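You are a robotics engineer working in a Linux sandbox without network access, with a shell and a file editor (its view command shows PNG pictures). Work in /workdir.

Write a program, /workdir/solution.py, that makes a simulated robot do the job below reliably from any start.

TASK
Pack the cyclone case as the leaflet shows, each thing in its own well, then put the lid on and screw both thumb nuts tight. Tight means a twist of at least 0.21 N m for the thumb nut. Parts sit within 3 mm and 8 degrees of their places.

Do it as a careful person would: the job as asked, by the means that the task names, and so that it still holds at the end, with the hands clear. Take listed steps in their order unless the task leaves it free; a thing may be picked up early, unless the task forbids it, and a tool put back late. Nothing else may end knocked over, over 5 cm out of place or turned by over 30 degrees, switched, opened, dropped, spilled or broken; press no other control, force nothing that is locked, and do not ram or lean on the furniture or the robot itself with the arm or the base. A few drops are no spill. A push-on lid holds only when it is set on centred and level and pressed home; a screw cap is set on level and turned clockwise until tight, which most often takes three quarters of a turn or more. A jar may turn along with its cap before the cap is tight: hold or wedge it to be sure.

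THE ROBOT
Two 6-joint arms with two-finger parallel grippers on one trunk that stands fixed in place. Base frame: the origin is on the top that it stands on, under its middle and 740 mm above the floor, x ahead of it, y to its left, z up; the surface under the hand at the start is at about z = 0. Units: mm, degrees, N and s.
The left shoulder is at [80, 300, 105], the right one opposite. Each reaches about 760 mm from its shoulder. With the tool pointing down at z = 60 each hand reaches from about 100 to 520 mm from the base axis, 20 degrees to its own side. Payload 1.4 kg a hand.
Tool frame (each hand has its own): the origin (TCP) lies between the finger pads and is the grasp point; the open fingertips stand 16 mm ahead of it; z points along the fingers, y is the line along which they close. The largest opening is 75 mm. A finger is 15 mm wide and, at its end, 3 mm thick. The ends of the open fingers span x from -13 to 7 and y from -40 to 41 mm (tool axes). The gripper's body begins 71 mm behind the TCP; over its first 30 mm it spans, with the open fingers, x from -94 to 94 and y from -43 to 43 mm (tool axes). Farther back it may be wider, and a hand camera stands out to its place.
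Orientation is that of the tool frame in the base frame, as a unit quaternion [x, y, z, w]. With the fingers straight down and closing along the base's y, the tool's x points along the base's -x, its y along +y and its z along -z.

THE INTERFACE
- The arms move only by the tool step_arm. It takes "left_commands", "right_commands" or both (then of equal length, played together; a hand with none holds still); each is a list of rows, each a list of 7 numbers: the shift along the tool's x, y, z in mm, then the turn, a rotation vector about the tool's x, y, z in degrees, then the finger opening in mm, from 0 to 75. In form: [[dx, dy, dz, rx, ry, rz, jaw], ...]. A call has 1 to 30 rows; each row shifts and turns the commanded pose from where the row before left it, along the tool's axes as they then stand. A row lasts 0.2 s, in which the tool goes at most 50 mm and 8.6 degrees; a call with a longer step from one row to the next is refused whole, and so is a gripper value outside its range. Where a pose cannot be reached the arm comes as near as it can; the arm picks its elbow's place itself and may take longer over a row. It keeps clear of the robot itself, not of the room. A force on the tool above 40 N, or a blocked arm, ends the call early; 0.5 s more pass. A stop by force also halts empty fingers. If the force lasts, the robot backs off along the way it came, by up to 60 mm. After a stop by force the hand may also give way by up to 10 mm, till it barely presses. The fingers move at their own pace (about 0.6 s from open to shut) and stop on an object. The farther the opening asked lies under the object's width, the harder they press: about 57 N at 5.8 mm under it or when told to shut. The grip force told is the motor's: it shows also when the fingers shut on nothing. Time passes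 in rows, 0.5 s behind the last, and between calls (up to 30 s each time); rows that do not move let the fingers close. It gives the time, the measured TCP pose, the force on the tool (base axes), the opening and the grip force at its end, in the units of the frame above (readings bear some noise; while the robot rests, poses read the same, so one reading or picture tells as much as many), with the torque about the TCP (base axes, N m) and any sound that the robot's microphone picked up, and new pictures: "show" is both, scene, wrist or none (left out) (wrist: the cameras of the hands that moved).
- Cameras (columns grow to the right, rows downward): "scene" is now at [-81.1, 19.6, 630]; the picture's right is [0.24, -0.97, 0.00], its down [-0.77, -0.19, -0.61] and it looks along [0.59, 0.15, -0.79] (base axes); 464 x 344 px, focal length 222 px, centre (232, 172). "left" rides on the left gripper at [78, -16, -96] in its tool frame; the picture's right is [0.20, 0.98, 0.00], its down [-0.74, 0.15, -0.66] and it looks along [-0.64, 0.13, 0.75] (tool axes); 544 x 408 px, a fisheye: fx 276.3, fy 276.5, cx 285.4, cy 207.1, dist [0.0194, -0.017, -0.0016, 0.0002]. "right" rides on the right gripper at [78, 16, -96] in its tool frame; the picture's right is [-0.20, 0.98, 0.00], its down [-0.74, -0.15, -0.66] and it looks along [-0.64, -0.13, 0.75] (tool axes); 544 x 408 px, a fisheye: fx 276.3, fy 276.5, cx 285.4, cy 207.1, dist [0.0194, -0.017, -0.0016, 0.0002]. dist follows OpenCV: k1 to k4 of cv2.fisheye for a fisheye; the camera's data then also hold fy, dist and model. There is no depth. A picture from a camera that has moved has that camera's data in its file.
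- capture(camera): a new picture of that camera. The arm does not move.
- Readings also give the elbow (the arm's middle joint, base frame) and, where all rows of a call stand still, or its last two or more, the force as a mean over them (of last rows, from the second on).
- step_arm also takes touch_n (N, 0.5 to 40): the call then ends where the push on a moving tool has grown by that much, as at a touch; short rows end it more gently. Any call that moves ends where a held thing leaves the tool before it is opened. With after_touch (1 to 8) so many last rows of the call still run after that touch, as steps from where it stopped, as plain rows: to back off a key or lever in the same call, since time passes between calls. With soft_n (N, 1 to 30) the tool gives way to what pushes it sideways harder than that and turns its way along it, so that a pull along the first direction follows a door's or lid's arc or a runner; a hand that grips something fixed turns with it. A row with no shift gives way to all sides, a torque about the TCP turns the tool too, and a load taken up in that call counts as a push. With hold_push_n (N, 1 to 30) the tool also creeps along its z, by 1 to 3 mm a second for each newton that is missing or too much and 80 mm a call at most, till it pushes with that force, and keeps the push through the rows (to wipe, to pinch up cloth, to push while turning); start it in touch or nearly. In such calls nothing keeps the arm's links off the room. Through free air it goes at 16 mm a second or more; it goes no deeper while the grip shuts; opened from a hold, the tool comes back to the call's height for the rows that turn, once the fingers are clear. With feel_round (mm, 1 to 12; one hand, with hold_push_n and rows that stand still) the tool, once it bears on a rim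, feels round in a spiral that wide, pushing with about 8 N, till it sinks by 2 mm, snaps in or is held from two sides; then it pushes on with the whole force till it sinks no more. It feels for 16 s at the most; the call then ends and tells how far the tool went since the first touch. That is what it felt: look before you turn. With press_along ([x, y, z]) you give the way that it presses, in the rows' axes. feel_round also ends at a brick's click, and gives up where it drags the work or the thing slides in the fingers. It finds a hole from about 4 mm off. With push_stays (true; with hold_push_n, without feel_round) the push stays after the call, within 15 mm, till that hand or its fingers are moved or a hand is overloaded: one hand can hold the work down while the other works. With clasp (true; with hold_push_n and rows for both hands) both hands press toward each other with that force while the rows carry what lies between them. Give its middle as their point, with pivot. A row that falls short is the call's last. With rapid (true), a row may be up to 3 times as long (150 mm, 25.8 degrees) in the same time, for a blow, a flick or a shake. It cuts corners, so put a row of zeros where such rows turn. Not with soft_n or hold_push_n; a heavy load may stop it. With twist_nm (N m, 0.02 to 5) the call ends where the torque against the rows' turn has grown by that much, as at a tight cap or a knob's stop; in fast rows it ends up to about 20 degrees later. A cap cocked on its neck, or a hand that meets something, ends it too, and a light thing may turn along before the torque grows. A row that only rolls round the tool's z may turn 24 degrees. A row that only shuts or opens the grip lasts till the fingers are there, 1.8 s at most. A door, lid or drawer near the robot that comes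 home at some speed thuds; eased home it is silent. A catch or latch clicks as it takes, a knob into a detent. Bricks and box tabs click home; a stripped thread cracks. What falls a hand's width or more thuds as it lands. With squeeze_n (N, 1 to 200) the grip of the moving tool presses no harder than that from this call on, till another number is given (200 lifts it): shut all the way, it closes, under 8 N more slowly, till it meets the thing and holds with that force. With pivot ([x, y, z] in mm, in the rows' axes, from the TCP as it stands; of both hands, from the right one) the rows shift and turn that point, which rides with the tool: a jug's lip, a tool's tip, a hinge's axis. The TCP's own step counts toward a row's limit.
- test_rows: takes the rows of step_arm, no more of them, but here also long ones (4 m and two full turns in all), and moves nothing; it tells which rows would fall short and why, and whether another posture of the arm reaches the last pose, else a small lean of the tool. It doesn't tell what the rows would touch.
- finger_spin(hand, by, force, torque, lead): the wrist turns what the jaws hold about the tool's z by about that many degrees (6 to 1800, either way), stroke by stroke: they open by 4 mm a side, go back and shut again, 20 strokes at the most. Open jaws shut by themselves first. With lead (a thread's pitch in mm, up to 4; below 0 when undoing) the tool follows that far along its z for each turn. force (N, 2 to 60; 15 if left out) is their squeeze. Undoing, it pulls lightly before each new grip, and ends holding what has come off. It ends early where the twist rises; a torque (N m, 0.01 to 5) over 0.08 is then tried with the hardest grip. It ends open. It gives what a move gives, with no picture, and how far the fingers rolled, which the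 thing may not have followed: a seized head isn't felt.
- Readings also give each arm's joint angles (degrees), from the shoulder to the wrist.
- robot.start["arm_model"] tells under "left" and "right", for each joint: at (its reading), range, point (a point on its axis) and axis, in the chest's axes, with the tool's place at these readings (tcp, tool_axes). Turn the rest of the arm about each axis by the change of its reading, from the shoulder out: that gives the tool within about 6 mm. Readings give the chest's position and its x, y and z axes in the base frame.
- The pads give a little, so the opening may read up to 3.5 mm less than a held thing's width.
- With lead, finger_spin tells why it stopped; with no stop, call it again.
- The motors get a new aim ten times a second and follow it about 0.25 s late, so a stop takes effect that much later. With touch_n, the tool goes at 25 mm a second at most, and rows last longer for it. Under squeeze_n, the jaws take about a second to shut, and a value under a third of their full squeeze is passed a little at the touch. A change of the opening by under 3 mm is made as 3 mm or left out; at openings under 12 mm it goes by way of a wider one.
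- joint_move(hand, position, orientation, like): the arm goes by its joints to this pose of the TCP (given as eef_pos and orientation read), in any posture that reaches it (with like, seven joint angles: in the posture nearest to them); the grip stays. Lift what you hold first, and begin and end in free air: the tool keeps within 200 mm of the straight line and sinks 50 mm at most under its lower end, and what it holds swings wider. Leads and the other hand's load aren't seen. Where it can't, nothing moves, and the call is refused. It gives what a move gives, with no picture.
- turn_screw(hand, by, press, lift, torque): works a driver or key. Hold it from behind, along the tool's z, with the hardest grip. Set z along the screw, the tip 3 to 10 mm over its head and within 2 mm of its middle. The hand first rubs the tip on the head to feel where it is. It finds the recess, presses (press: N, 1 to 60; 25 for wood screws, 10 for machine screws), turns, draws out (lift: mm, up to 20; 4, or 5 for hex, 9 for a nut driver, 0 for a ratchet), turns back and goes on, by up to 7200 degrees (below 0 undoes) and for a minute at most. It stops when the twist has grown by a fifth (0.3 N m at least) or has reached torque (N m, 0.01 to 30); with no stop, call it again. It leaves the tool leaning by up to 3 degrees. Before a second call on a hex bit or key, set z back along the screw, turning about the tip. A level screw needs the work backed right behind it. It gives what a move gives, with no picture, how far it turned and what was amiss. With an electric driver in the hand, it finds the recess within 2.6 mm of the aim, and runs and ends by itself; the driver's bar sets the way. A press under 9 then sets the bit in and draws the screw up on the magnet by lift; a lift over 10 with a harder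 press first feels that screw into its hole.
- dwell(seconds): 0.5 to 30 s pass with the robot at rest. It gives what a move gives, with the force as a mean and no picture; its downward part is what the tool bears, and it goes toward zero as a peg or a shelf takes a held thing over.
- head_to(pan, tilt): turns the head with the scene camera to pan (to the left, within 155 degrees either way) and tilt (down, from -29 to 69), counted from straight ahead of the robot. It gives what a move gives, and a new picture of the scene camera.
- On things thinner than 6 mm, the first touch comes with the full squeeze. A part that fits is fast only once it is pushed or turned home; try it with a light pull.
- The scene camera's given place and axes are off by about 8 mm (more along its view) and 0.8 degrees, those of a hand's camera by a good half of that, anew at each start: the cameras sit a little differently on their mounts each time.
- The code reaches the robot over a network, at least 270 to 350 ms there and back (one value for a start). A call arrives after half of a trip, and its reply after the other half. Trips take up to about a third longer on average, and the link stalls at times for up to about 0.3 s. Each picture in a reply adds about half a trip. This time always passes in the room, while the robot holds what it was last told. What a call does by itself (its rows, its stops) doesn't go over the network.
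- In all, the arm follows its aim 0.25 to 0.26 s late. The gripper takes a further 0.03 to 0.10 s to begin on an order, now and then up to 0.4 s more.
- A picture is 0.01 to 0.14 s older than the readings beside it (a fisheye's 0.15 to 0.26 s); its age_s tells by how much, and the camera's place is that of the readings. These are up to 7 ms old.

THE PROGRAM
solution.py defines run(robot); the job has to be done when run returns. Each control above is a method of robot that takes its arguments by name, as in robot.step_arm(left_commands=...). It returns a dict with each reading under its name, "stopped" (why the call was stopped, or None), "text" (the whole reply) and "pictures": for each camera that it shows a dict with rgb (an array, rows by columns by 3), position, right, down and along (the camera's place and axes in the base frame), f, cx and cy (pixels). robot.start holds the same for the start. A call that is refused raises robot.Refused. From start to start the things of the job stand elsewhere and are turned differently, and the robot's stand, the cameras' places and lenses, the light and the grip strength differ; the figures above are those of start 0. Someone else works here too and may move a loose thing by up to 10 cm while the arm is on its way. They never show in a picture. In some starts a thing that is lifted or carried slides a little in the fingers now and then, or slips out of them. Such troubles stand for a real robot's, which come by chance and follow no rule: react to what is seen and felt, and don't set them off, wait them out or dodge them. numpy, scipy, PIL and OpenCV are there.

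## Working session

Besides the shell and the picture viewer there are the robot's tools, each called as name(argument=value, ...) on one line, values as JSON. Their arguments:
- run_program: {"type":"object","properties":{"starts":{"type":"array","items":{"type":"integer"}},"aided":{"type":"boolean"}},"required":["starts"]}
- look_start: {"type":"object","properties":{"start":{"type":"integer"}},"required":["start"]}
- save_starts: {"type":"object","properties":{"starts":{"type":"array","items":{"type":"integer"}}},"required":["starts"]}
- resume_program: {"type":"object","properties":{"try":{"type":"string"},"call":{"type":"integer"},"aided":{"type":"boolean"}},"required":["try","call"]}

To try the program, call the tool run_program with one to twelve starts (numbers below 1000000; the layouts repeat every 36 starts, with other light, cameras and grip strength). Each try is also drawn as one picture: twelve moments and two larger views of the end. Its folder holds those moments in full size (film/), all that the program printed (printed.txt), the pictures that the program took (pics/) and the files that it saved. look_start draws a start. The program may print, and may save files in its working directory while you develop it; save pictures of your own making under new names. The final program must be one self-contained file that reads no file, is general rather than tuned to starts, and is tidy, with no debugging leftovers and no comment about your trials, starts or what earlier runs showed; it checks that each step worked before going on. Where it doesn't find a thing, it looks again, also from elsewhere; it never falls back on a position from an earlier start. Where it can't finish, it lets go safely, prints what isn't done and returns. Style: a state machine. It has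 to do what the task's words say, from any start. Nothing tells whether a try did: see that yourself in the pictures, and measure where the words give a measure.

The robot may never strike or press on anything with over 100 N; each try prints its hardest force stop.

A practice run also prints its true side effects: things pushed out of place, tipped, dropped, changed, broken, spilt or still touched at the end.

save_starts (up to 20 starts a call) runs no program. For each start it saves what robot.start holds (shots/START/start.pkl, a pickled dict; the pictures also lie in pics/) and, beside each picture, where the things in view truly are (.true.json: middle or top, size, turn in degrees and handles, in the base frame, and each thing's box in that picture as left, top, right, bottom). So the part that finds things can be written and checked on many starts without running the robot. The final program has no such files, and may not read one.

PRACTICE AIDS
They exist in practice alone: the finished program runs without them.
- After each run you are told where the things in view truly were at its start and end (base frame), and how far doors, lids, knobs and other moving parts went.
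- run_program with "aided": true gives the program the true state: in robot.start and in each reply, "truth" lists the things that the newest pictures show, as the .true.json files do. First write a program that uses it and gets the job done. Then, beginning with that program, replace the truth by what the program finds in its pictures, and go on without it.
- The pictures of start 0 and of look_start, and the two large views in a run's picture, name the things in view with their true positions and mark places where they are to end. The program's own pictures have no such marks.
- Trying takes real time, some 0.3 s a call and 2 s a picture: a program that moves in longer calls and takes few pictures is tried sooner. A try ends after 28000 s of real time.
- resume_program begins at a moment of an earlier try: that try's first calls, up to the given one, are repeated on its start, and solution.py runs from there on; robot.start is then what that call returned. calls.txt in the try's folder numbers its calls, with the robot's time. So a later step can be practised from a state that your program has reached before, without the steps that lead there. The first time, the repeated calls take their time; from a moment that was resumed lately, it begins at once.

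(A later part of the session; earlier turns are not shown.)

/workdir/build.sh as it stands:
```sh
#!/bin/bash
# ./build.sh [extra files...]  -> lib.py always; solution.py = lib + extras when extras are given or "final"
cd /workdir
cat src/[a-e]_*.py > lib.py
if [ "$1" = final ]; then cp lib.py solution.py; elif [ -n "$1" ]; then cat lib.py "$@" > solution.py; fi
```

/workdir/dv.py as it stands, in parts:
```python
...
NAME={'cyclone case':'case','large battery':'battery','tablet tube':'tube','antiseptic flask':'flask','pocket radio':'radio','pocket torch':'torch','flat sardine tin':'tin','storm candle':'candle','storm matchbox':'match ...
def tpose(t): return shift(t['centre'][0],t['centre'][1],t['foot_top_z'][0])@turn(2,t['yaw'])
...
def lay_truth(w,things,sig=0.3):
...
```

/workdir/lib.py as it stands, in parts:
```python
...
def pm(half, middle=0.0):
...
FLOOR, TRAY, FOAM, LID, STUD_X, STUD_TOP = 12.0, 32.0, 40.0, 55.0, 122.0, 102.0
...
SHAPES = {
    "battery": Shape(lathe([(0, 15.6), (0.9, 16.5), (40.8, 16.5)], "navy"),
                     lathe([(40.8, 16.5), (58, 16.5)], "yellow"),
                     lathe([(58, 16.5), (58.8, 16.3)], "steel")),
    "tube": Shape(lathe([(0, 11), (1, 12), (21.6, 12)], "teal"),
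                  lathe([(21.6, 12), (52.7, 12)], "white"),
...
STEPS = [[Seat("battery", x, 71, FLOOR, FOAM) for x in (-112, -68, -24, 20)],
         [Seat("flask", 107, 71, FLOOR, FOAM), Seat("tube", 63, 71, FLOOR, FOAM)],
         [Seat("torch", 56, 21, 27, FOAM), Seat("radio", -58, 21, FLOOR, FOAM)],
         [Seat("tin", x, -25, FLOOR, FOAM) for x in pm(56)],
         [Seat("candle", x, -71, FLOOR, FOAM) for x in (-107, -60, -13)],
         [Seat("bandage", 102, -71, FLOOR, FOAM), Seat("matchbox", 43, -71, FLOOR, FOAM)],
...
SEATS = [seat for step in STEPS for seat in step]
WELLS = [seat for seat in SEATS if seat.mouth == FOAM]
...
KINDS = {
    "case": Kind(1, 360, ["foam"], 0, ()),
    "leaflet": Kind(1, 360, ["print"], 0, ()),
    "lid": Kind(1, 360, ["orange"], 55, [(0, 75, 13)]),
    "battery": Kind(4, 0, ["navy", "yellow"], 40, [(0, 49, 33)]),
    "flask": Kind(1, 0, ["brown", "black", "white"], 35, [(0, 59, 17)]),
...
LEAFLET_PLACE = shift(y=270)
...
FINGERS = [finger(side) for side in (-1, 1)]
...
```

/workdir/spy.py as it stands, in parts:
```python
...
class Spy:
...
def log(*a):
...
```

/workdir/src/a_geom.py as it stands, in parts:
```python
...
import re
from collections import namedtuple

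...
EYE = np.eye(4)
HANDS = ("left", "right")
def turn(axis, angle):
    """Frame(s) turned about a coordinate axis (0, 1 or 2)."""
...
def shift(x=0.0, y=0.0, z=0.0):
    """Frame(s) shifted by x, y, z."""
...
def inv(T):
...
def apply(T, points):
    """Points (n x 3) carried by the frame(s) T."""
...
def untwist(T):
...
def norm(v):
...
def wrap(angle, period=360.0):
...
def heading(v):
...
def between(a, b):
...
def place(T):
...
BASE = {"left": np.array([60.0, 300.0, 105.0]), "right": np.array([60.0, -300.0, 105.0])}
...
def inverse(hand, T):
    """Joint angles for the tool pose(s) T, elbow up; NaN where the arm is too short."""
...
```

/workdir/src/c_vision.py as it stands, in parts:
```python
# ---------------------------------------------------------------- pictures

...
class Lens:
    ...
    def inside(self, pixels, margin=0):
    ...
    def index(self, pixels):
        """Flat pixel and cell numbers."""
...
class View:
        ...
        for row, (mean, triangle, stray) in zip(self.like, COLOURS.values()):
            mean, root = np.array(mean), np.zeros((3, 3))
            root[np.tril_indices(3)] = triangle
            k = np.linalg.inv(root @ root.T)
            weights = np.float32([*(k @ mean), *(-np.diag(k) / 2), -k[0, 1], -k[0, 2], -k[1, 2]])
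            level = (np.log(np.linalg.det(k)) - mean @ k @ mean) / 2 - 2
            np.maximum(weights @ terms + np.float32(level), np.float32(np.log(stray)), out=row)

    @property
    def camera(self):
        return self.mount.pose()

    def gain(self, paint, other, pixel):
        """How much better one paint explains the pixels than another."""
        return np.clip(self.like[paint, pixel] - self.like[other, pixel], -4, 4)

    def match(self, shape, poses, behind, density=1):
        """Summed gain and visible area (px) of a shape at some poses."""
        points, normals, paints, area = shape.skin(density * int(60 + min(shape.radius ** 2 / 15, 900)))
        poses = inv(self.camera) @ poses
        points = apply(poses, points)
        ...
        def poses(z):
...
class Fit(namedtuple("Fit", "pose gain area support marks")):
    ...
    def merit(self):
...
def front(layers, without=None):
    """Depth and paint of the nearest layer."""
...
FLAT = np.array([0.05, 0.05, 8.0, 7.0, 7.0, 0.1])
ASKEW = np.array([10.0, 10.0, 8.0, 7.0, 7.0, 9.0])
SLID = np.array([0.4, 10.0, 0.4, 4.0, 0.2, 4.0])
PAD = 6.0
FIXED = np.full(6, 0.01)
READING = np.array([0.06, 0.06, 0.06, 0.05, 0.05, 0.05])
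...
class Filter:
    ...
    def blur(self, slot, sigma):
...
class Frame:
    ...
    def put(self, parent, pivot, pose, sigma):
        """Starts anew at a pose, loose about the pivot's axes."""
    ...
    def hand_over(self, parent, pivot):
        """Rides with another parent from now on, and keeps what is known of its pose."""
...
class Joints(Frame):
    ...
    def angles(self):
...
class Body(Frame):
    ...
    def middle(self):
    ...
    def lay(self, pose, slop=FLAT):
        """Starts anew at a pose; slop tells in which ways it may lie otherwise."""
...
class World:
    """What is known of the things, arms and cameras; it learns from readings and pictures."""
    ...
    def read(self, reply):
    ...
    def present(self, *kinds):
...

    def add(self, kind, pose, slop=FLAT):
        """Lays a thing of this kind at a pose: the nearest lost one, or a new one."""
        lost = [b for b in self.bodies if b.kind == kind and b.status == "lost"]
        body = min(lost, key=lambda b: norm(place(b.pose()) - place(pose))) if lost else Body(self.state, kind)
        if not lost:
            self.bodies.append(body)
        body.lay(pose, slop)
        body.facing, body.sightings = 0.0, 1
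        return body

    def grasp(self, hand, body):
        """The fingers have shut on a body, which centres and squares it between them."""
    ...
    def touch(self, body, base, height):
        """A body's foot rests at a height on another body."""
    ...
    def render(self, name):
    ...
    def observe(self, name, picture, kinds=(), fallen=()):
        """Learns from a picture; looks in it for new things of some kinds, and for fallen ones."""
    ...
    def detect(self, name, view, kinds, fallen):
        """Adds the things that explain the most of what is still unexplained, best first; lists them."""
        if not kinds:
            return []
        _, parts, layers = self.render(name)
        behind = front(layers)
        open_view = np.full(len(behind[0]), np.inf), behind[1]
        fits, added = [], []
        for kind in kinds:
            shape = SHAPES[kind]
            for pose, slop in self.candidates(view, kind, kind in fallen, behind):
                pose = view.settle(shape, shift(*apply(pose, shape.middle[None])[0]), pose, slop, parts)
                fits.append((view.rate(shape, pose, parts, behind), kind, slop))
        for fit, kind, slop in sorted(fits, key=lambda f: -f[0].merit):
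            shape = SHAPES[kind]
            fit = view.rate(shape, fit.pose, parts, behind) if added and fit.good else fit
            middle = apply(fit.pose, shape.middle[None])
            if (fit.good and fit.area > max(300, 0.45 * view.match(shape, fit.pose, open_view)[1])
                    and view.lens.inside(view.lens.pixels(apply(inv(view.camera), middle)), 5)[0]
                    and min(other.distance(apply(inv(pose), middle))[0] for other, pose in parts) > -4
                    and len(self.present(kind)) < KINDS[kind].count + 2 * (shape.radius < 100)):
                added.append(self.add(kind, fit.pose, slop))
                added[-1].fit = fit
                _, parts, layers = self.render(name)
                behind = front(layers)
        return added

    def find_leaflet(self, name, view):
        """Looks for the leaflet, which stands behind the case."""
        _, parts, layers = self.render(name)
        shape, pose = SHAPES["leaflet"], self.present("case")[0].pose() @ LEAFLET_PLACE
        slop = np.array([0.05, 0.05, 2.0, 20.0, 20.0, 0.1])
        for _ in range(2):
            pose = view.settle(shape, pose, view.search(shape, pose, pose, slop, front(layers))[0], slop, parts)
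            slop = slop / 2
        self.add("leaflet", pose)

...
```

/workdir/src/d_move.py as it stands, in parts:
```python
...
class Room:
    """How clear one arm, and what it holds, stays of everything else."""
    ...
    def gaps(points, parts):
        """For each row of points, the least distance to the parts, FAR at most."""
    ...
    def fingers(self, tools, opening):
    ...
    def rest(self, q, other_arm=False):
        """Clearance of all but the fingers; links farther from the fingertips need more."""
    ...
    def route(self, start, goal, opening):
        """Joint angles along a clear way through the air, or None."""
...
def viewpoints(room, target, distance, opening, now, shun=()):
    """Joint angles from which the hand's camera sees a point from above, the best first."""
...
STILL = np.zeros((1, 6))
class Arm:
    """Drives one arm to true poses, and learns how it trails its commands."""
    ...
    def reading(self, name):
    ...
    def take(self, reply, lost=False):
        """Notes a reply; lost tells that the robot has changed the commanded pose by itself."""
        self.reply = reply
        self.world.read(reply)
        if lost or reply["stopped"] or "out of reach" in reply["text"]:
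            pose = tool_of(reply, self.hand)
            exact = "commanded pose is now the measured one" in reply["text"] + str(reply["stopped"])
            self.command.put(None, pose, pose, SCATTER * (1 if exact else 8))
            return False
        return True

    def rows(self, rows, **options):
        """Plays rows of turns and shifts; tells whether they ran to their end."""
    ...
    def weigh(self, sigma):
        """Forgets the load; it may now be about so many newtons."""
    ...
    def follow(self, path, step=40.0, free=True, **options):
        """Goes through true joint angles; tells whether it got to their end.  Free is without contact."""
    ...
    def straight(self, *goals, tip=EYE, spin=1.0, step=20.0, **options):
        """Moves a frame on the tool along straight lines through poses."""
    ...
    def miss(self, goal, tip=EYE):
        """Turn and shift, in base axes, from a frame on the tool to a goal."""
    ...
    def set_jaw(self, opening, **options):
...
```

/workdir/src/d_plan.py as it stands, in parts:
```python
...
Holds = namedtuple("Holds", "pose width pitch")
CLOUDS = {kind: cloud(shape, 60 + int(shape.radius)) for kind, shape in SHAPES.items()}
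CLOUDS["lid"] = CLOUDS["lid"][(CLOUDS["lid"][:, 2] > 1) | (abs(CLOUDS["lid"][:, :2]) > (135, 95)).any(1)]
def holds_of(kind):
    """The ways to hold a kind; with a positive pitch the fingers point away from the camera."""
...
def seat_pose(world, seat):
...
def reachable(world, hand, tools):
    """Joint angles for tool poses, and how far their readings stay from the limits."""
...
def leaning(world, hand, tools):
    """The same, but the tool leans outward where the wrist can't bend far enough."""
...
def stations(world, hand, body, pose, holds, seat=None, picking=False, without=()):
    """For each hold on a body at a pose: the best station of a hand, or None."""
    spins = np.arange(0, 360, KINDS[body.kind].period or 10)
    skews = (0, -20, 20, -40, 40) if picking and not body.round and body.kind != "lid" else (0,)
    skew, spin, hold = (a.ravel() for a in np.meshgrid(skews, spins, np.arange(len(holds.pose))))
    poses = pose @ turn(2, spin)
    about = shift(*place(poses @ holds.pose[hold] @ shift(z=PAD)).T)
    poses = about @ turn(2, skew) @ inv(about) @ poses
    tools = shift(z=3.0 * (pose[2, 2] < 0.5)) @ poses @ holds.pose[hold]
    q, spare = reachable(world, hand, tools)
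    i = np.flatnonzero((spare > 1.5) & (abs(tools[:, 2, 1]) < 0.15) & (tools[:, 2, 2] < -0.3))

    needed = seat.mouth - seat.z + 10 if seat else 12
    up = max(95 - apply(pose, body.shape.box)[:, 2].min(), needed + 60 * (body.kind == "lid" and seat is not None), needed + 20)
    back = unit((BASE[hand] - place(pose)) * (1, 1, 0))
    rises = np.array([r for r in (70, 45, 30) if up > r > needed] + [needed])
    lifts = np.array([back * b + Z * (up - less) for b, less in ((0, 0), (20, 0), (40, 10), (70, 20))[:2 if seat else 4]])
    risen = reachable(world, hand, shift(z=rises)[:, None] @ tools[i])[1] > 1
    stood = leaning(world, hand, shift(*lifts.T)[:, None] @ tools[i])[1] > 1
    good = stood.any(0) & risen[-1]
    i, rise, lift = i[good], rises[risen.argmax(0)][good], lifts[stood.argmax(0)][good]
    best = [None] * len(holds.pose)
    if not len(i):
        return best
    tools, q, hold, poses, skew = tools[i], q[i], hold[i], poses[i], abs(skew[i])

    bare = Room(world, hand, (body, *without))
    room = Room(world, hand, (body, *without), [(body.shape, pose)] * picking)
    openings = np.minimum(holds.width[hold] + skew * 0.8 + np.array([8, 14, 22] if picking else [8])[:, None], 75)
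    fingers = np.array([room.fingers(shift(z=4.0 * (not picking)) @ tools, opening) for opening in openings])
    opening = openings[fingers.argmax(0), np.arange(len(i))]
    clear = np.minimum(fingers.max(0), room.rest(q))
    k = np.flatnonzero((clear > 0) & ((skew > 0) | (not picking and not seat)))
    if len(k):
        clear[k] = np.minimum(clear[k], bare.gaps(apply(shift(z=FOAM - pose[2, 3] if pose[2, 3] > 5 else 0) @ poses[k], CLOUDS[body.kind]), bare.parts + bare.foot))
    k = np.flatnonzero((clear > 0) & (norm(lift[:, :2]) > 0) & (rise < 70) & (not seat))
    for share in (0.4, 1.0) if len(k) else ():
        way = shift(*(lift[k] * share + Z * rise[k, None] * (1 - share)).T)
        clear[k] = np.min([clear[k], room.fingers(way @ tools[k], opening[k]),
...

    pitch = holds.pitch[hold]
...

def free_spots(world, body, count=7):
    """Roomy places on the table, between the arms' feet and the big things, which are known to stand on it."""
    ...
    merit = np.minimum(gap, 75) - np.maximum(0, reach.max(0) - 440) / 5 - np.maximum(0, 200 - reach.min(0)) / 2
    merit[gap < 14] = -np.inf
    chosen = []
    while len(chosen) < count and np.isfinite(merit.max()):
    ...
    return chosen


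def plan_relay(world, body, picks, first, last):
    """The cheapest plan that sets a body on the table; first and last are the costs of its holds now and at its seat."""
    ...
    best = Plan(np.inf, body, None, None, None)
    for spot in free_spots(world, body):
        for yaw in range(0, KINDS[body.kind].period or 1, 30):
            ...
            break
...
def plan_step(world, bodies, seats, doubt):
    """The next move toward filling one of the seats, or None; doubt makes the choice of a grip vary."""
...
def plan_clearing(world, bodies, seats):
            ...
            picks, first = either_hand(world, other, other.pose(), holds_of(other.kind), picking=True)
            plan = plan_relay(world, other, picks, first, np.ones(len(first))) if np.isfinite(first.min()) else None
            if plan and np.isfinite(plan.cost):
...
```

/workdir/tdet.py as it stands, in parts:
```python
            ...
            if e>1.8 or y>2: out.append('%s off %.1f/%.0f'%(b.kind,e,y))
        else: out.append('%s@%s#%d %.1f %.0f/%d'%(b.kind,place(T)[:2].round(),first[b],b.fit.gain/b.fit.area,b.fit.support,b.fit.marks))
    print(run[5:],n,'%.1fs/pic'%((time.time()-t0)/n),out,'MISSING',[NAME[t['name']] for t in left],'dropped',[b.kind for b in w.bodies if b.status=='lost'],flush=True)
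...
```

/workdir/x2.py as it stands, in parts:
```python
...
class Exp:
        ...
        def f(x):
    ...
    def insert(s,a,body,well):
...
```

```bash
cd /workdir && python - <<'E'
p='src/d_plan.py';s=open(p).read()
def rep(a,b):
    global s
    assert s.count(a)==1,a
    s=s.replace(a,b)
rep("def free_spots(world, body, count=7):","def free_spots(world, body, shun=(), count=7):")
rep('''    merit[gap < 14] = -np.inf
''','''    merit[np.any([gap < 14, *(norm(spots - point) < 150 for point in shun)], 0)] = -np.inf
''')
rep("def plan_relay(world, body, picks, first, last):","def plan_relay(world, body, picks, first, last, shun=()):")
rep("for spot in free_spots(world, body):","for spot in free_spots(world, body, shun):")
rep("np.ones(len(first))) if","np.ones(len(first)), [place(pose)]) if")
open(p,'w').write(s)
p='src/c_vision.py';s=open(p).read()
rep('''    def add(self, kind, pose, slop=FLAT):''','''    @property
    def case(self):
        return next(b for b in self.bodies if b.kind == "case")

    def add(self, kind, pose, slop=FLAT):''')
rep('''SHAPES["leaflet"], self.present("case")[0].pose() @ LEAFLET_PLACE''','''SHAPES["leaflet"], self.case.pose() @ LEAFLET_PLACE''')
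rep('''                added[-1].fit = fit
''','''                added[-1].fit = fit
''')
open(p,'w').write(s)
E
cat > src/e_job.py <<'E'

# ---------------------------------------------------------------- the job

THINGS = [kind for kind in KINDS if kind not in ("case", "leaflet")]
PARK = {"left": np.array([70.0, -20, 5, 80, 0, 0]), "right": np.array([-70.0, -20, 5, 80, 0, 0])}
TABLE_SPOTS = np.stack(np.meshgrid(np.arange(-480, 461, 40), np.arange(-220, 221, 40), 25), -1).reshape(-1, 3)
MAX_STATES, MAX_SETBACKS, MAX_ROUNDS = 700, 7, 4
TIGHT = 0.21


class Setback(Exception):
    """A move didn't come off."""


class Job:
    """The state machine: each state is a method that returns the next one, or None at the end."""

    def __init__(self, robot):
        self.robot, self.world = robot, World(robot.start)
        self.arms = {hand: Arm(robot, self.world, hand) for hand in HANDS}
        self.arm, self.plan, self.station = self.arms["left"], None, None
        self.packed, self.tight, self.inspected = {}, set(), False
        self.setbacks, self.eyes = Counter(), []
        self.unseen, self.round = np.ones(len(TABLE_SPOTS), bool), 0
        self.state = self.find_case

    def run(self):
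        for _ in range(MAX_STATES):
            self.step()
            if not self.state:
                return
        self.finish()

    def step(self):
        try:
            self.state = self.state()
        except (Setback, self.robot.Refused) as setback:
            print(f"{self.state.__name__}: {setback}")
            self.setbacks[self.plan and self.plan.body] += 1
            self.state = self.recover

    # ---- what is known

    def held(self):
        return next((b for b in self.world.bodies if b.status == "held"), None)

    def missing(self):
        """The kinds of which too few have been seen twice."""
        return [kind for kind in ["case", *THINGS]
                if sum(b.sightings > 1 for b in self.world.present(kind)) < KINDS[kind].count]

    def seated(self, body, seat):
        """Whether a body sits in a seat."""
        if body.kind != seat.kind or body.status not in ("loose", "packed"):
            return False
        pose, period = inv(seat_pose(self.world, seat)) @ body.pose(), KINDS[body.kind].period
        off = apply(pose, body.shape.middle[None])[0] - body.shape.middle
        return (norm(off[:2]) < 4 and abs(off[2]) < (10 if seat.kind == "nut" else 5) and between(pose[:3, 2], Z) < 10
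                and (not period or abs(wrap(heading(pose[:3, 0]), period)) < 10))

    def take_stock(self):
        """Notes what sits in which seat, and forgets surplus things that were hardly seen."""
        world = self.world
        for seat in SEATS:
            body = next((b for b in world.present() if self.seated(b, seat)), None)
            if body and body.status == "loose":
                pose = seat_pose(world, seat)
                if seat.kind in ("lid", "nut"):
                    body.hand_over(world.case, shift(*body.middle()))
                else:
                    pose = pose @ turn(2, 180 * (pose[:3, 0] @ body.pose()[:3, 0] < 0))
                    body.put(world.case, pose @ shift(z=12), pose, SEATED)
                body.status, body.slop = "packed", ASKEW / 2
            if body:
                self.packed[seat] = body
            elif seat in self.packed and self.packed.pop(seat).status == "packed":
                self.inspected = False
        for body in world.present():
            if body.status == "packed" and body not in self.packed.values():
                body.lay(body.pose(), ASKEW)
        for kind in THINGS:
            ranked = sorted(world.present(kind), key=lambda b: (b.status == "loose", -b.sightings))
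            for body in ranked[KINDS[kind].count:] if kind not in self.missing() else ():
                if body.sightings < 3 or body.sightings < ranked[KINDS[kind].count - 1].sightings / 2:
                    body.status = "lost"

    def open_seats(self):
        """The empty seats of the first step that isn't done."""
        return next(filter(None, ([seat for seat in step if seat not in self.packed] for step in STEPS)), [])

    # ---- moves

    def use(self, hand):
        """Parks the other arm."""
        other = self.arms[HANDS[hand == "left"]]
        if norm(other.angles() - PARK[other.hand]) > 20:
            self.travel(other, PARK[other.hand])
        self.arm = self.arms[hand]
        return self.arm

    def travel(self, arm, q):
        """Takes an arm through the air to joint angles."""
        body = self.held()
        load = apply(inv(arm.pose()) @ body.pose(), CLOUDS[body.kind]) if body and arm is self.arm else None
        path = Room(self.world, arm.hand, load=load).route(arm.angles(), q, arm.reading("width"))
        if path is None:
            raise Setback("no clear way")
        if not arm.follow(path):
            raise Setback(arm.reply["stopped"] or "out of reach")

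    def reach(self, goal, tolerance, tries=2, **options):
        """Brings a frame on the tool along a straight line to a pose; tells whether it is within a tolerance."""
        tip = options.get("tip", EYE)
        for _ in range(tries):
            if not self.arm.straight(goal, **options):
                raise Setback(self.arm.reply["stopped"] or "out of reach")
            if norm(self.arm.miss(goal, tip)[3:] * (1, 1, 0.5)) < tolerance:
                return True
        return False

    def withdraw(self):
        """Lifts the hand from its station to the standoff."""
        start = self.arm.pose()
        if not self.arm.straight(shift(z=self.station.rise) @ start, shift(*self.station.lift) @ start, step=25):
            raise Setback(self.arm.reply["stopped"] or "out of reach")

    def look(self, kinds=()):
        """Takes a picture with the working hand, and looks in it for what is missing."""
        missing = self.missing()
        lost = [b.kind for b in self.world.bodies if b.status == "lost" and b in self.setbacks]
        view = self.arm.look(list(dict.fromkeys([*kinds, *missing])), [k for k in missing if k in lost or self.round > 1])
        self.mark_seen(view)
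        return view

    def mark_seen(self, view):
        spots = apply(self.world.case.pose(), TABLE_SPOTS)
        eye, local = place(view.camera), apply(inv(view.camera), spots)
        pixels, depth = view.lens.pixels(local), front(self.world.render(self.arm.hand)[2])[0]
        self.unseen &= ~(view.lens.inside(pixels, 45) & (norm(local) < np.minimum(370, depth[view.lens.index(pixels)[1]] + 25))
                         & (between(eye - spots, Z) < 55))

    def go_look(self, target, hands=HANDS, distances=(260, 330, 400), shun=()):
        """Brings a hand's camera over a point; tells whether one could get there."""
        for hand in sorted(hands, key=lambda h: norm(BASE[h] - target) - 80 * (h == self.arm.hand)):
            room = Room(self.world, hand)
            room.other_arm = []
            for distance in distances:
                for q in viewpoints(room, target, distance, 75, self.arms[hand].angles(), shun)[:40:13]:
                    arm = self.use(hand)
                    path = Room(self.world, hand).route(arm.angles(), q, 75)
                    if path is not None:
                        arm.jaw = 75
                        if not arm.follow(path):
                            raise Setback(arm.reply["stopped"] or "out of reach")
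                        return True
        return False

    # ---- states: finding things

    def find_case(self):
        world, pictures = self.world, self.robot.start["pictures"]
        for hand in HANDS:
            world.observe(hand, pictures[hand])
        picture = pictures["scene"]
        for pan, tilt in ((0, 55), (25, 50), (-25, 50), (10, 40), (55, 45), (-55, 45), (10, 60)):
            view = world.observe("scene", picture, ["case"])
            if world.present("case"):
                world.find_leaflet("scene", view)
                return self.calibrate
            picture = self.robot.head_to(pan=pan, tilt=tilt)["pictures"]["scene"]
        return None

    def calibrate(self):
        """Each hand's camera looks at the case, which tells the errors of its arm."""
        for hand, side in zip(HANDS, (-1, 1)):
            eyes = []
            for x, y, distance in ((0, 0, 330), (70 * side, -70, 260)):
                if self.go_look(apply(self.world.case.pose(), np.array([[x, y, 20.0]]))[0], [hand], distance + np.arange(0, 200, 50), eyes):
                    view = self.look() if eyes else self.arm.look()
                    eyes.append(place(view.camera))
        return self.survey

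    def survey(self):
        """Looks at doubtful things and unseen parts of the table till nothing is missing."""
        world = self.world
        self.take_stock()
        missing = self.missing()
        if not missing:
            world.floor, self.eyes, self.round = 0.0, [], 0
            return self.choose
        spots = apply(world.case.pose(), TABLE_SPOTS)
        doubtful = [b for b in world.present(*missing) if b.sightings < 2]
        if doubtful:
            target = min((b.middle() for b in doubtful), key=lambda p: norm(p - place(self.arm.pose())))
        elif self.unseen.any():
            hints = [b.middle() for b in world.bodies if b.status == "lost" and b.kind in missing and b.sightings > 1]
            near = np.min([norm(spots - hint) for hint in hints], 0) / 60 if hints else norm(spots - place(self.arm.pose())) / 500
            crowd = (norm(spots[:, None] - spots[self.unseen]) < 130).sum(1)
            target = spots[np.argmax(self.unseen * crowd * np.exp(-near))]
        else:
            self.unseen[:], self.round = True, self.round + 1
            return self.survey if self.round < MAX_ROUNDS else self.finish
        if self.go_look(target, shun=[eye for eye in self.eyes if norm((eye - target)[:2]) < 250]):
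            self.eyes.append(place(self.look().camera))
        self.unseen &= norm(spots - target) > 50
        for body in doubtful:
            if body.sightings < 2 and norm(body.middle() - target) < 30:
                body.status = "lost"
        return self.survey

    def choose(self):
        """Plans the next move of the leaflet's first step that isn't done."""
        self.take_stock()
        if self.missing():
            self.unseen[:] = True
            return self.survey
        seats = self.open_seats()
        if not self.inspected and (not seats or seats[0] not in WELLS):
            return self.inspect
        if not seats:
            return self.finish
        bodies = [b for b in self.world.present(*(seat.kind for seat in seats))
                  if b.status == "loose" and self.setbacks[b] < MAX_SETBACKS]
        self.plan = plan_step(self.world, bodies, seats, self.setbacks)
        if self.plan:
            return self.approach
        for body in bodies:
            self.setbacks[body] += 2
            if self.go_look(body.middle(), shun=[place(self.world.camera[self.arm.hand].pose())]):
                self.look(THINGS)
        return self.choose if bodies else self.finish

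    def inspect(self):
        """Looks into the case from two sides."""
        for x in pm(60):
            if self.go_look(apply(self.world.case.pose(), np.array([[x, 0, 50.0]]))[0]):
                self.look()
        self.take_stock()
        self.inspected = True
        return self.choose

    # ---- states: picking

    def approach(self):
        """Goes to the standoff over a thing, and then lower, as long as the pictures show it where it was."""
        body, station = self.plan.body, self.plan.pick
        world, self.station = self.world, station
        planned, arm = body.pose(), self.use(station.hand)
        arm.jaw = station.opening
        self.travel(arm, leaning(world, arm.hand, shift(*station.lift) @ station.pose @ station.hold)[0])
        for height in (min(station.rise, 30), 0):
            self.look()
            pose = body.pose() @ inv(planned) @ station.pose
            moved = untwist(inv(station.pose) @ pose)
            others = Room(world, arm.hand, [body])
            tool = pose @ station.hold
            if (body.status != "loose" or self.missing() or norm(moved[3:]) > 8 or norm(moved[:3]) > 8
                    or min(others.fingers(tool, station.opening), others.rest(inverse(arm.hand, tool)[None])[0]) < 0.3):
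                if not height:
                    self.reach(shift(*station.lift) @ station.pose @ station.hold, 10, 1)
                return self.choose
            if not (body.fit and body.fit.good) and self.setbacks[body] < 2:
                raise Setback(f"the {body.kind} doesn't show clearly")
            if not self.reach(shift(z=height) @ tool, 2.5 if height else 2, 1 if height else 2) and norm(arm.miss(shift(z=height) @ tool)[3:]) > 6:
                raise Setback(f"the hand didn't get to the {body.kind}")
        if between(pose[:3, 0], body.pose()[:3, 0]) > 10 and not body.round:
            body.lay(pose)
        return self.grip

    def grip(self):
        arm, body = self.arm, self.plan.body
        arm.set_jaw(0, squeeze_n=KINDS[body.kind].squeeze)
        width = arm.reading("width")
        if min(abs(width + 1.5 - hold[2]) for hold in KINDS[body.kind].holds) > 5:
            arm.set_jaw(self.station.opening)
            raise Setback(f"the fingers shut to {width} mm on the {body.kind}")
        self.world.grasp(arm.hand, body)
        self.gripped = width
        arm.weigh(4.0 if body.kind == "lid" else 1.5)
        return self.lift

    def check_grip(self):
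        if self.arm.reading("width") < self.gripped - 5:
            raise Setback(f"the {self.plan.body.kind} has slipped out")

    def lift(self):
        self.withdraw()
        self.check_grip()
        self.look()
        return self.carry

    # ---- states: putting

    def carry(self):
        """Takes the held thing to the standoff over its seat or, where its grip doesn't suit that, over the table."""
        arm, plan, world = self.arm, self.plan, self.world
        body, hold = plan.body, inv(plan.body.pose()) @ arm.pose()
        holds = Holds(hold[None], np.array([self.gripped + 1.5]), np.zeros(1))
        goals = [(plan.seat, seat_pose(world, plan.seat))] if plan.seat else [(None, plan.goal)] * (plan.goal is not None)
        goals += [(None, shift(*spot) @ turn(2, yaw)) for spot in free_spots(world, body)
                  for yaw in range(0, KINDS[body.kind].period or 1, 30)]
        for seat, goal in goals:
            self.station = stations(world, arm.hand, body, goal, holds, seat)[0]
            if self.station:
                self.plan = plan._replace(seat=seat, goal=None if seat else goal)
                self.spin = inv(goal) @ self.station.pose
                self.travel(arm, leaning(world, arm.hand, shift(*self.station.lift) @ self.station.pose @ hold)[0])
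                self.check_grip()
                self.look()
                if norm(untwist(inv(hold) @ inv(body.pose()) @ arm.pose())[:3]) > 6:
                    return self.carry
                return self.fit if seat else self.set_down
        raise Setback(f"no place for the {body.kind}")

    def lower(self, height, tolerance, tries=1, **options):
        """Brings the held thing over its goal, with its foot at a height."""
        body, seat = self.plan.body, self.plan.seat
        goal = (seat_pose(self.world, seat._replace(z=0)) if seat else self.plan.goal) @ shift(z=height) @ self.spin
        done = self.reach(goal, tolerance, tries, tip=inv(self.arm.pose()) @ body.pose(), spin=0.1 if body.round else 1.0, **options)
        self.check_grip()
        return done

    def foot(self):
        """Where the held thing's foot is, from the middle of its seat on the table's level."""
        return place(inv(seat_pose(self.world, self.plan.seat._replace(z=0))) @ self.plan.body.pose())

    def fit(self):
        """Lines the thing up over its seat, and lowers it gently till it sinks in."""
        body, seat, arm = self.plan.body, self.plan.seat, self.arm
        for attempt in range(6):
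            self.lower(seat.mouth + 7, 1)
            self.look()
            if norm(self.foot()[:2]) > 1.2:
                self.lower(seat.mouth + 5, 1.2, 2)
            self.lower(seat.mouth - 12, 1, free=False, step=10)
            if self.foot()[2] > seat.mouth - 5 and attempt % 3 == 2:
                arm.rows(STILL, hold_push_n=4, feel_round=5, press_along=(-arm.pose()[2, :3]).tolist())
                self.check_grip()
            if self.foot()[2] < seat.mouth - 5:
                return self.sink
            self.world.touch(body, self.world.case, seat.mouth)
        raise Setback(f"the {body.kind} doesn't go into its seat")

    def sink(self):
        seat = self.plan.seat
        for _ in range(3):
            self.lower(seat.z + 1, 1, free=False, step=10)
            if self.foot()[2] < seat.z + 5:
                break
        return self.release

    def set_down(self):
        self.lower(12, 2)
        self.lower(-1, 1, free=False, step=6)
        return self.release

    def release(self):
        """Lets go, lifts the hand and looks at how the thing has come to rest."""
        arm, body, seat = self.arm, self.plan.body, self.plan.seat
        arm.set_jaw(self.station.opening)
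        pose = body.pose()
        pose = seat_pose(self.world, seat) @ self.spin if seat else shift(*place(pose)[:2]) @ turn(2, heading(pose[:3, 0]))
        body.lay(pose, ASKEW / 2 if seat else FLAT)
        self.world.state.blur(self.world.case.slot, NUDGE)
        arm.weigh(0)
        self.withdraw()
        self.look()
        if seat and not self.seated(body, seat):
            raise Setback(f"the {body.kind} doesn't sit in its seat")
        return self.choose

    # ---- states: troubles and the end

    def recover(self):
        """After a setback: lifts the hand, and puts down what it holds or looks for what it has lost."""
        arm, body = self.arm, self.held()
        if sum(self.setbacks.values()) > 5 * MAX_SETBACKS or body and self.setbacks[body] > MAX_SETBACKS + 2:
            return self.finish
        arm.rows(STILL)
        if body and arm.reading("width") < self.gripped - 5:
            body.lay(body.pose())
            body.status, body = "lost", None
            arm.weigh(0)
        low = apply(body.pose(), body.shape.box)[:, 2].min() if body else place(arm.pose())[2] - 25
        if low < 85:
            arm.straight(shift(z=95 - low) @ arm.pose())
        if not body:
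            arm.set_jaw(75)
            self.look()
            return self.choose
        self.look()
        if self.setbacks[body] > 1:
            self.plan = self.plan._replace(seat=None, goal=None)
        return self.carry

    def finish(self):
        """Lets go of anything held on what lies under it, takes the hands clear, and tells what isn't done."""
        for arm in self.arms.values():
            try:
                self.travel(arm, PARK[arm.hand])
            except Setback as setback:
                print(f"The {arm.hand} arm stays where it is: {setback}")
        undone = [seat.kind for seat in SEATS if seat not in self.packed]
        print("Not done: " + ", ".join(undone) if undone else "The case is packed and closed.")


def run(robot):
    Job(robot).run()
E
sed -i 's/^from collections import namedtuple/from collections import Counter, namedtuple/' src/a_geom.py
python - <<'E'
p='/workdir/src/c_vision.py';s=open(p).read()
s=s.replace("PAD = 6.0\n","SEATED = np.array([1.0, 1.0, 0.5, 0.4, 0.4, 0.3])\nNUDGE = np.array([0.0, 0.0, 0.1, 0.3, 0.3, 0.0])\nPAD = 6.0\n")
open(p,'w').write(s)
E
cat > dev.py <<'E'
import sys, types, os, io, json
STOP_AT = None
def _pid(o):
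    if isinstance(o, Shape):
        for k, v in SHAPES.items():
            if v is o: return ('shape', k)
        for k, v in enumerate(FINGERS):
            if v is o: return ('finger', k)
    if isinstance(o, Spy): return ('robot', 0)
    if isinstance(o, type) and globals().get(o.__name__) is o and o.__module__ == __name__: return ('class', o.__name__)
def dump(job, path):
    with open(path, 'wb') as f:
        p = pickle.Pickler(f, 2); p.persistent_id = _pid
        def red(o): return (getattr, (o.__self__, o.__func__.__name__))
        p.dispatch_table = {types.MethodType: red}
        d = dict(job.__dict__); d['state'] = job.state.__name__; p.dump(d)
def load(path, robot):
    u = pickle.Unpickler(open(path, 'rb'))
    u.persistent_load = lambda k: {'shape': SHAPES.get, 'finger': lambda i: FINGERS[i], 'robot': lambda _: robot, 'class': globals().get}[k[0]](k[1])
    job = Dev.__new__(Dev); job.__dict__.update(u.load()); job.state = getattr(job, job.state); return job
def F(v, n=1): return '[' + ' '.join('%.*f' % (n, x) for x in np.ravel(v)) + ']'
class Dev(Job):
    def say(s, *a): log('[%d %.0f]' % (s.robot.n, s.robot.last['t'] if hasattr(s.robot, 'last') else 0), *a)
    def true(s, b):
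        c = [t for t in s.robot.truth or [] if NAME.get(t['name']) == b.kind]
        return min(c, key=lambda t: norm(np.array(t['centre']) - b.middle())) if c else None
    def cmp(s, b):
        c = s.true(s.world.case)
        if c: s.C = tpose(c)
        t = s.true(b); f = b.fit; o = '%s %s ' % (b.kind, b.status) + ('fit %.1f %.0f/%d ' % (f.gain / f.area, f.support, f.marks) if f else 'unseen ')
        if not t or not hasattr(s, 'C'): return o
        e = apply(inv(s.world.case.pose()), b.middle()[None])[0]; tt = apply(inv(s.C), np.array([t['centre']]))[0]
        return o + 'err %s tilt %.0f/%s' % (F(e - tt), between(b.pose()[:3, 2], Z), t['tilt'])
    def look(s, kinds=()):
        t = time.process_time(); before = set(s.world.present()); v = super().look(kinds); now = set(s.world.present())
        s.say('   look', s.cmp(s.plan.body) if s.plan and s.state.__name__ not in ('survey', 'inspect') else '', *['+' + b.kind + F(b.middle(), 0) for b in now - before], *['-' + b.kind for b in before - now])
        return v
    def lower(s, height, *a, **k):
        r = super().lower(height, *a, **k)
        if s.plan.seat: s.say('   lower %.0f foot' % height, F(s.foot()), 'tilt %.1f' % between(s.plan.body.pose()[:3, 2], Z), 'F', F(s.arm.reading('contact_force'), 0))
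        return r
    def reach(s, goal, *a, **k):
        r = super().reach(goal, *a, **k)
        if s.state.__name__ == 'approach': s.say('   reach', F(s.arm.miss(goal)))
        return r
    def step(s):
        name = s.state.__name__
        if name not in ('survey', 'grip', 'sink', 'lift'): dump(s, 'ck_%04d_%s.pkl' % (s.robot.n, name))
        t = time.process_time(); n = sum(s.setbacks.values())
        try: s.state = s.state()
        except (Setback, s.robot.Refused) as e:
            s.say('SETBACK', name, repr(e)[:200]); s.setbacks[s.plan and s.plan.body] += 1; s.state = s.recover
        p = s.plan; more = ''
        if name == 'choose' and p and s.state == s.approach:
            more = '%s %s cost %.0f lean %.0f open %.0f at %s -> %s' % (p.body.kind, p.pick.hand, p.cost, between((p.pick.pose @ p.pick.hold)[:3, 2], -Z), p.pick.opening, F(p.body.middle(), 0), p.seat[1:3] if p.seat else 'table' + F(place(p.goal), 0))
        if name == 'survey' and s.state == s.choose: more = ' | '.join(s.cmp(b) for b in s.world.present() if s.true(b) and 0)
        if name == 'grip': more = s.arm.reading('width')
        s.say(name, '>', s.state and s.state.__name__, more, 'cpu %.0f' % (time.process_time() - t))
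        if STOP_AT and STOP_AT(s): s.state = None
def run(robot):
    rb = Spy(robot)
    try:
        ck = RESUME and RESUME.get(round(robot.start['t'], 1))
        if ck:
            job = load(ck, rb); rb.n = int(os.path.basename(ck)[3:7])
        else: job = Dev(rb)
        job.run()
        print('packed', len(job.packed), 'tight', len(job.tight), 'setbacks', sum(job.setbacks.values()), 'calls', rb.n)
    except Exception: log(traceback.format_exc()); print(traceback.format_exc()[-600:])
RESUME = None
E
./build.sh spy.py dev.py; cat > tplan.py <<'E'
from dv import *
import sys,collections
ns=sys.argv[1:] or sorted((n for n in os.listdir('shots') if os.path.exists(f'shots/{n}/start.pkl')),key=int)
for n in ns:
    s=pickle.load(open(f'shots/{n}/start.pkl','rb'));w=World(s);t0=time.time();w.floor=0
    th={(t['name'],tuple(t['centre'])):t for c in('scene','left','right') for t in json.load(open(f'shots/{n}/pics/000_{c}.true.json'))['things']}
    lay_truth(w,th.values());C=w.case.pose();rng=np.random.default_rng(int(n))
    w.add('lid',C@shift(-380,-110)@turn(2,rng.uniform(0,360)))
    for x in(250,330): w.add('nut',C@shift(x,175))
    out=[]
    for step in STEPS:
        todo=list(step);tries=0
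        while todo and tries<12:
            tries+=1;B=[b for b in w.present(*[t.kind for t in todo]) if b.status=='loose']
            if not B: break
            p=plan_step(w,B,todo,collections.Counter())
            if not p: out.append('FAIL:'+','.join(b.kind+str(b.middle()[:2].round()) for b in B));break
            p.body.lay(seat_pose(w,p.seat) if p.seat else p.goal)
            if not p.seat or p.cost>20: out.append('%s%s%d/%d%s'%(p.body.kind[:3],p.pick.hand[0].upper(),between((p.pick.pose@p.pick.hold)[:3,2],-Z).round(),p.cost,'' if p.seat else '*'))
            if p.seat: p.body.status='packed';todo.remove(p.seat)
        if tries==12: out.append('LOOP')
    print(n,'%.0fs'%(time.time()-t0),' '.join(out),flush=True)
E
timeout 500 python tplan.py 0 2 7 18
```

```text
0 24s tinL35/24 canL45/21 FAIL:lid[594. 466.] nutR0/50* nutL10/39
2 22s lidL20/22* nutR0/19*
7 20s FAIL:tin[728. 259.] FAIL:lid[594. 466.] nutR0/50* nutL10/39
18 24s tubL60/27* canL55/21 lidL35/21* nutR0/51* nutL10/40
```

```bash
cd /workdir && python - <<'E'
p='src/d_plan.py';s=open(p).read()
def rep(a,b):
    global s
    assert s.count(a)==1,a
    s=s.replace(a,b)
rep('''    skews = (0, -20, 20, -40, 40) if picking and not body.round and body.kind != "lid" else (0,)
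''','''    skews = (0, -15, 15, -30, 30, -42, 42) if picking and not body.round else (0,)
''')
rep('''    poses = about @ turn(2, skew) @ inv(about) @ poses
''','''    halfway, poses = (about @ turn(2, share * skew) @ inv(about) @ poses for share in (0.5, 1))
''')
rep('''    tools, q, hold, poses, skew = tools[i], q[i], hold[i], poses[i], abs(skew[i])
''','''    tools, q, hold, halfway, poses, skew = tools[i], q[i], hold[i], halfway[i], poses[i], abs(skew[i])
''')
rep('''    if len(k):
        clear[k] = np.minimum(clear[k], bare.gaps(apply(shift(z=FOAM - pose[2, 3] if pose[2, 3] > 5 else 0) @ poses[k], CLOUDS[body.kind]), bare.parts + bare.foot))
''','''    for swept in (halfway, poses) if len(k) else ():
        clear[k] = np.minimum(clear[k], bare.gaps(apply(swept[k], CLOUDS[body.kind]), bare.parts + bare.foot))
''')
open(p,'w').write(s)
E
./build.sh spy.py dev.py; cat > t.py <<'E'
from dv import *
import sys
n=sys.argv[1]
s=pickle.load(open(f'shots/{n}/start.pkl','rb'));w=World(s);w.floor=0
th={(t['name'],tuple(t['centre'])):t for c in('scene','left','right') for t in json.load(open(f'shots/{n}/pics/000_{c}.true.json'))['things']}
lay_truth(w,th.values());C=w.case.pose();w.add('lid',C@shift(-380,-110))
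b=max(w.present('tin'),key=lambda b:b.middle()[0]);print(b.true['centre'],b.true['yaw'],[(o.kind,o.middle()[:2].round()) for o in w.present() if norm(o.middle()-b.middle())<250])
def tr(f,e,a):
    if f.f_code.co_name!='stations': return None
    def loc(f,e,a):
        if e=='return':
            L=f.f_locals;print(len(L['i']),'of',L['risen'].shape,L['risen'].sum(1),L['stood'].sum(1))
            if 'clear' in L: print(np.c_[L['skew'],L['holds'].pitch[L['hold']],L['fingers'].T,L['room'].rest(L['q']),L['clear']][:20])
        return loc
    return loc
sys.settrace(tr);stations(w,'left',b,b.pose(),holds_of('tin'),picking=True)
E
python t.py 7; python - <<'E'
import sys;sys.path.insert(0,'/workdir')
E
sed -i "s/out.append('%s@%s#%d %.1f %.0f\/%d'%(b.kind,place(T)\[:2\].round(),first\[b\],b.fit.gain\/b.fit.area,b.fit.support,b.fit.marks))/out.append('%s@%s y%.0f#%d s%d'%(b.kind,place(T)[:2].round(),heading(T[:3,0]),first[b],b.sightings))/; s/for c in HANDS: View(w.lens\[c\],s\['pictures'\]\[c\],None)/pass/; s/s,R,th=data(run);w=World(s);t0=time.time()/s,R,th=data(run);w=World(s);t0=time.time();[w.observe(c,s['pictures'][c]) for c in HANDS]/" tdet.py; timeout 400 python tdet.py | grep -o "lid@[^']*"
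```

```text
[728.0, 259.0, 30.0] 79.0 [('tube', array([648., 222.])), ('flask', array([506., 244.])), ('tin', array([728., 259.])), ('candle', array([614., 159.])), ('lid', array([594., 466.]))]
6 of (4, 6) [3 6 6 6] [3 6 6 6]
[[ 42.    65.    -4.39  -2.16  -1.37  -9.98  -9.98]
 [ 42.    70.    -4.99  -3.54  -2.6  -19.5  -19.5 ]
 [ 42.    65.     1.58   2.01   2.67 -13.25 -13.25]
 [ 42.    70.     0.25   0.78   1.44 -19.5  -19.5 ]
 [ 42.    65.    -4.45  -4.27  -3.21 -10.42 -10.42]
 [ 42.    70.    -6.81  -6.39  -6.08 -19.5  -19.5 ]]
lid@[261. 395.] y-94#9 s4
lid@[259. 291.] y-83#7 s4
lid@[571. 477.] y112#3 s5
lid@[312. 398.] y-8#2 s3
lid@[570. 504.] y151#3 s5
lid@[582. 504.] y-120#3 s3
lid@[295. 414.] y97#6 s1
lid@[223. 585.] y-176#2 s4
lid@[544. 479.] y113#3 s5
lid@[587. 457.] y59#6 s3
```

```bash
cd /workdir && python - <<'E'
p='src/d_plan.py';s=open(p).read()
def rep(a,b):
    global s
    assert s.count(a)==1,a
    s=s.replace(a,b)
a=s.index("    skews = (0, -15");b=s.index("    needed = seat.mouth")
s=s[:a]+'''    misfits = np.array(MISFITS[:1 if body.round or not picking else 7 if body.kind == "lid" else None])
    misfit, spin, hold = (a.ravel() for a in np.meshgrid(np.arange(len(misfits)), spins, np.arange(len(holds.pose))))
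    poses = pose @ turn(2, spin)
    level = abs((poses @ holds.pose[hold])[:, 2, 1]) < 0.15
    about, (skew, tip) = shift(*place(holds.pose[hold] @ shift(z=PAD)).T), misfits[misfit].T
    halfway, poses = (poses @ about @ turn(2, share * skew) @ turn(0, share * tip) @ inv(about) for share in (0.5, 1))
    tools = shift(z=3.0 * (pose[2, 2] < 0.5)) @ poses @ holds.pose[hold]
    q, spare = reachable(world, hand, tools)
    i = np.flatnonzero((spare > 1.5) & level & (tools[:, 2, 2] < -0.3))

'''+s[b:]
rep("abs(skew[i])","np.hypot(skew, 1.2 * tip)[i]")
rep('''CLOUDS = {kind''','''# Flat things that lie awkwardly far away are gripped askew, and the shutting fingers turn or tip them by these angles.
MISFITS = [(0, 0), *((skew, 0) for skew in (-15, 15, -30, 30, -42, 42)), *((0, tip) for tip in (-20, 20, -32, 32)),
           *((skew, tip) for skew in pm(25) for tip in pm(25))]
CLOUDS = {kind''')
open(p,'w').write(s)
p='src/e_job.py';s=open(p).read()
rep('''        if between(pose[:3, 0], body.pose()[:3, 0]) > 10 and not body.round:
            body.lay(pose)
''','''        if norm(untwist(inv(pose) @ body.pose())[:3]) > 10 and not body.round:
            body.lay(pose, ASKEW / 2)
''')
open(p,'w').write(s)
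E
./build.sh spy.py dev.py; (timeout 570 python tplan.py 0 3 4 5 6 7 8 9 10 11 12 13 14 15 16 17 > /tmp/a.txt 2>&1 & timeout 570 python tplan.py 18 19 20 21 22 24 25 26 27 28 29 30 31 32 33 34 35 > /tmp/b.txt 2>&1; wait); cat /tmp/a.txt /tmp/b.txt
```

```text
0 27s canL45/21 lidL40/31* nutR0/51* nutL10/40
3 22s FAIL:tube[410. 241.] radR0/16* nutR0/19*
4 20s nutR10/21* nutR20/23*
5 26s batR0/17* nutR0/19*
6 26s tubL60/27* flaL65/35* lidL40/23* nutR0/51* nutL10/40
7 24s tinL54/41* lidL40/31* nutR0/51* nutL10/40
8 26s canL55/21 lidL40/22* nutR0/51* nutL10/40
9 26s tubL20/20* flaR45/23 radR0/18* canL20/20 lidL10/19* nutR0/19*
10 30s flaL50/20 nutR0/51* nutL10/40
11 23s nutR0/19*
12 26s canL60/28 lidL45/27* nutR0/51* nutL10/40
13 23s canL50/21 nutR0/51* nutL10/40
14 30s tubL55/23* nutR0/51* nutL10/40
15 26s tubL50/21 lidL40/27 nutR0/51* nutL10/40
16 25s canL55/22 lidL45/24* nutR0/51* nutL10/40
17 28s tinL46/26 nutR0/51* nutL10/40
18 24s tubL60/27* canL55/21 lidL35/21* nutR0/51* nutL10/40
19 26s lidL35/21* nutR0/51* nutL10/40
20 22s tinL63/50* lidL45/30* lidL10/20* nutR0/53* nutL10/42
21 19s nutR10/21* nutR20/23*
22 22s FAIL:candle[776. 223.] lidL35/22* nutR0/51* nutL10/40
24 25s lidL40/22* nutR0/51* nutL10/40
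25 27s lidL35/20 nutR0/19*
26 25s canL50/20 lidL35/22* nutR0/51* nutL10/40
27 25s lidL35/26 nutR0/51* nutL10/40
28 25s flaL55/24 nutR0/51* nutL10/40
29 28s nutR0/19*
30 23s radR0/18* tinL20/21* nutR0/19*
31 28s nutR0/19*
32 22s nutR0/19*
33 27s FAIL:candle[550. 322.] lidL35/21* nutR0/51* nutL10/40
34 33s nutR0/19*
35 24s canL50/20 lidL40/22* nutR0/51* nutL10/40
```

```bash
cd /workdir && cat > t.py <<'E'
from dv import *
import sys
for n,kind,xy in (('22','candle',(776,223)),('3','tube',(410,241)),('33','candle',(550,322))):
    s=pickle.load(open(f'shots/{n}/start.pkl','rb'));w=World(s);w.floor=0
    th={(t['name'],tuple(t['centre'])):t for c in('scene','left','right') for t in json.load(open(f'shots/{n}/pics/000_{c}.true.json'))['things']}
    lay_truth(w,th.values());C=w.case.pose()
    b=min(w.present(kind),key=lambda b:norm(b.middle()[:2]-xy));print(n,place(inv(C)@b.pose()),[(o.kind,o.middle()[:2].round()) for o in w.present() if norm(o.middle()-b.middle())<130])
    def tr(f,e,a):
        if f.f_code.co_name!='stations': return None
        def loc(f,e,a):
            if e=='return':
                L=f.f_locals;print(len(L['i']),'of',L['risen'].shape,L['risen'].sum(1),L['stood'].sum(1))
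                if 'clear' in L: print(np.c_[L['holds'].pitch[L['hold']],L['fingers'].max(0),L['room'].rest(L['q']),L['clear']][np.argsort(-L['clear'])[:4]])
            return loc
        return loc
    sys.settrace(tr);stations(w,'left',b,b.pose(),holds_of(kind),picking=True);sys.settrace(None)
E
python t.py
```

```text
22 [-336.58  190.92    0.  ] [('candle', array([776., 223.]))]
8 of (4, 11) [5 6 8 8] [ 3  8 11 11]
[[ 65.    10.88  -8.6   -8.6 ]
 [ 65.    10.88 -12.49 -12.49]
 [ 65.    11.06 -13.99 -13.99]
 [ 70.    10.9  -21.5  -21.5 ]]
3 [-321.   60.    0.] [('tube', array([410., 241.])), ('tin', array([443., 139.]))]
393 of (4, 397) [345 372 384 393] [397 394 393 388]
[[  0.    11.05  22.    11.05]
 [  5.    11.05  22.    11.05]
 [ 10.    11.05  22.    11.05]
 [-10.    11.05  22.    11.05]]
33 [-246.78  -38.89    0.  ] [('flask', array([541., 255.])), ('tin', array([636., 230.])), ('candle', array([429., 332.])), ('candle', array([550., 322.]))]
246 of (4, 266) [182 211 221 246] [172 208 266 266]
[[40.   11.06 22.   11.06]
 [35.   11.06 22.   11.06]
 [10.   11.06 18.02 11.06]
 [10.   11.06 22.   11.06]]
```

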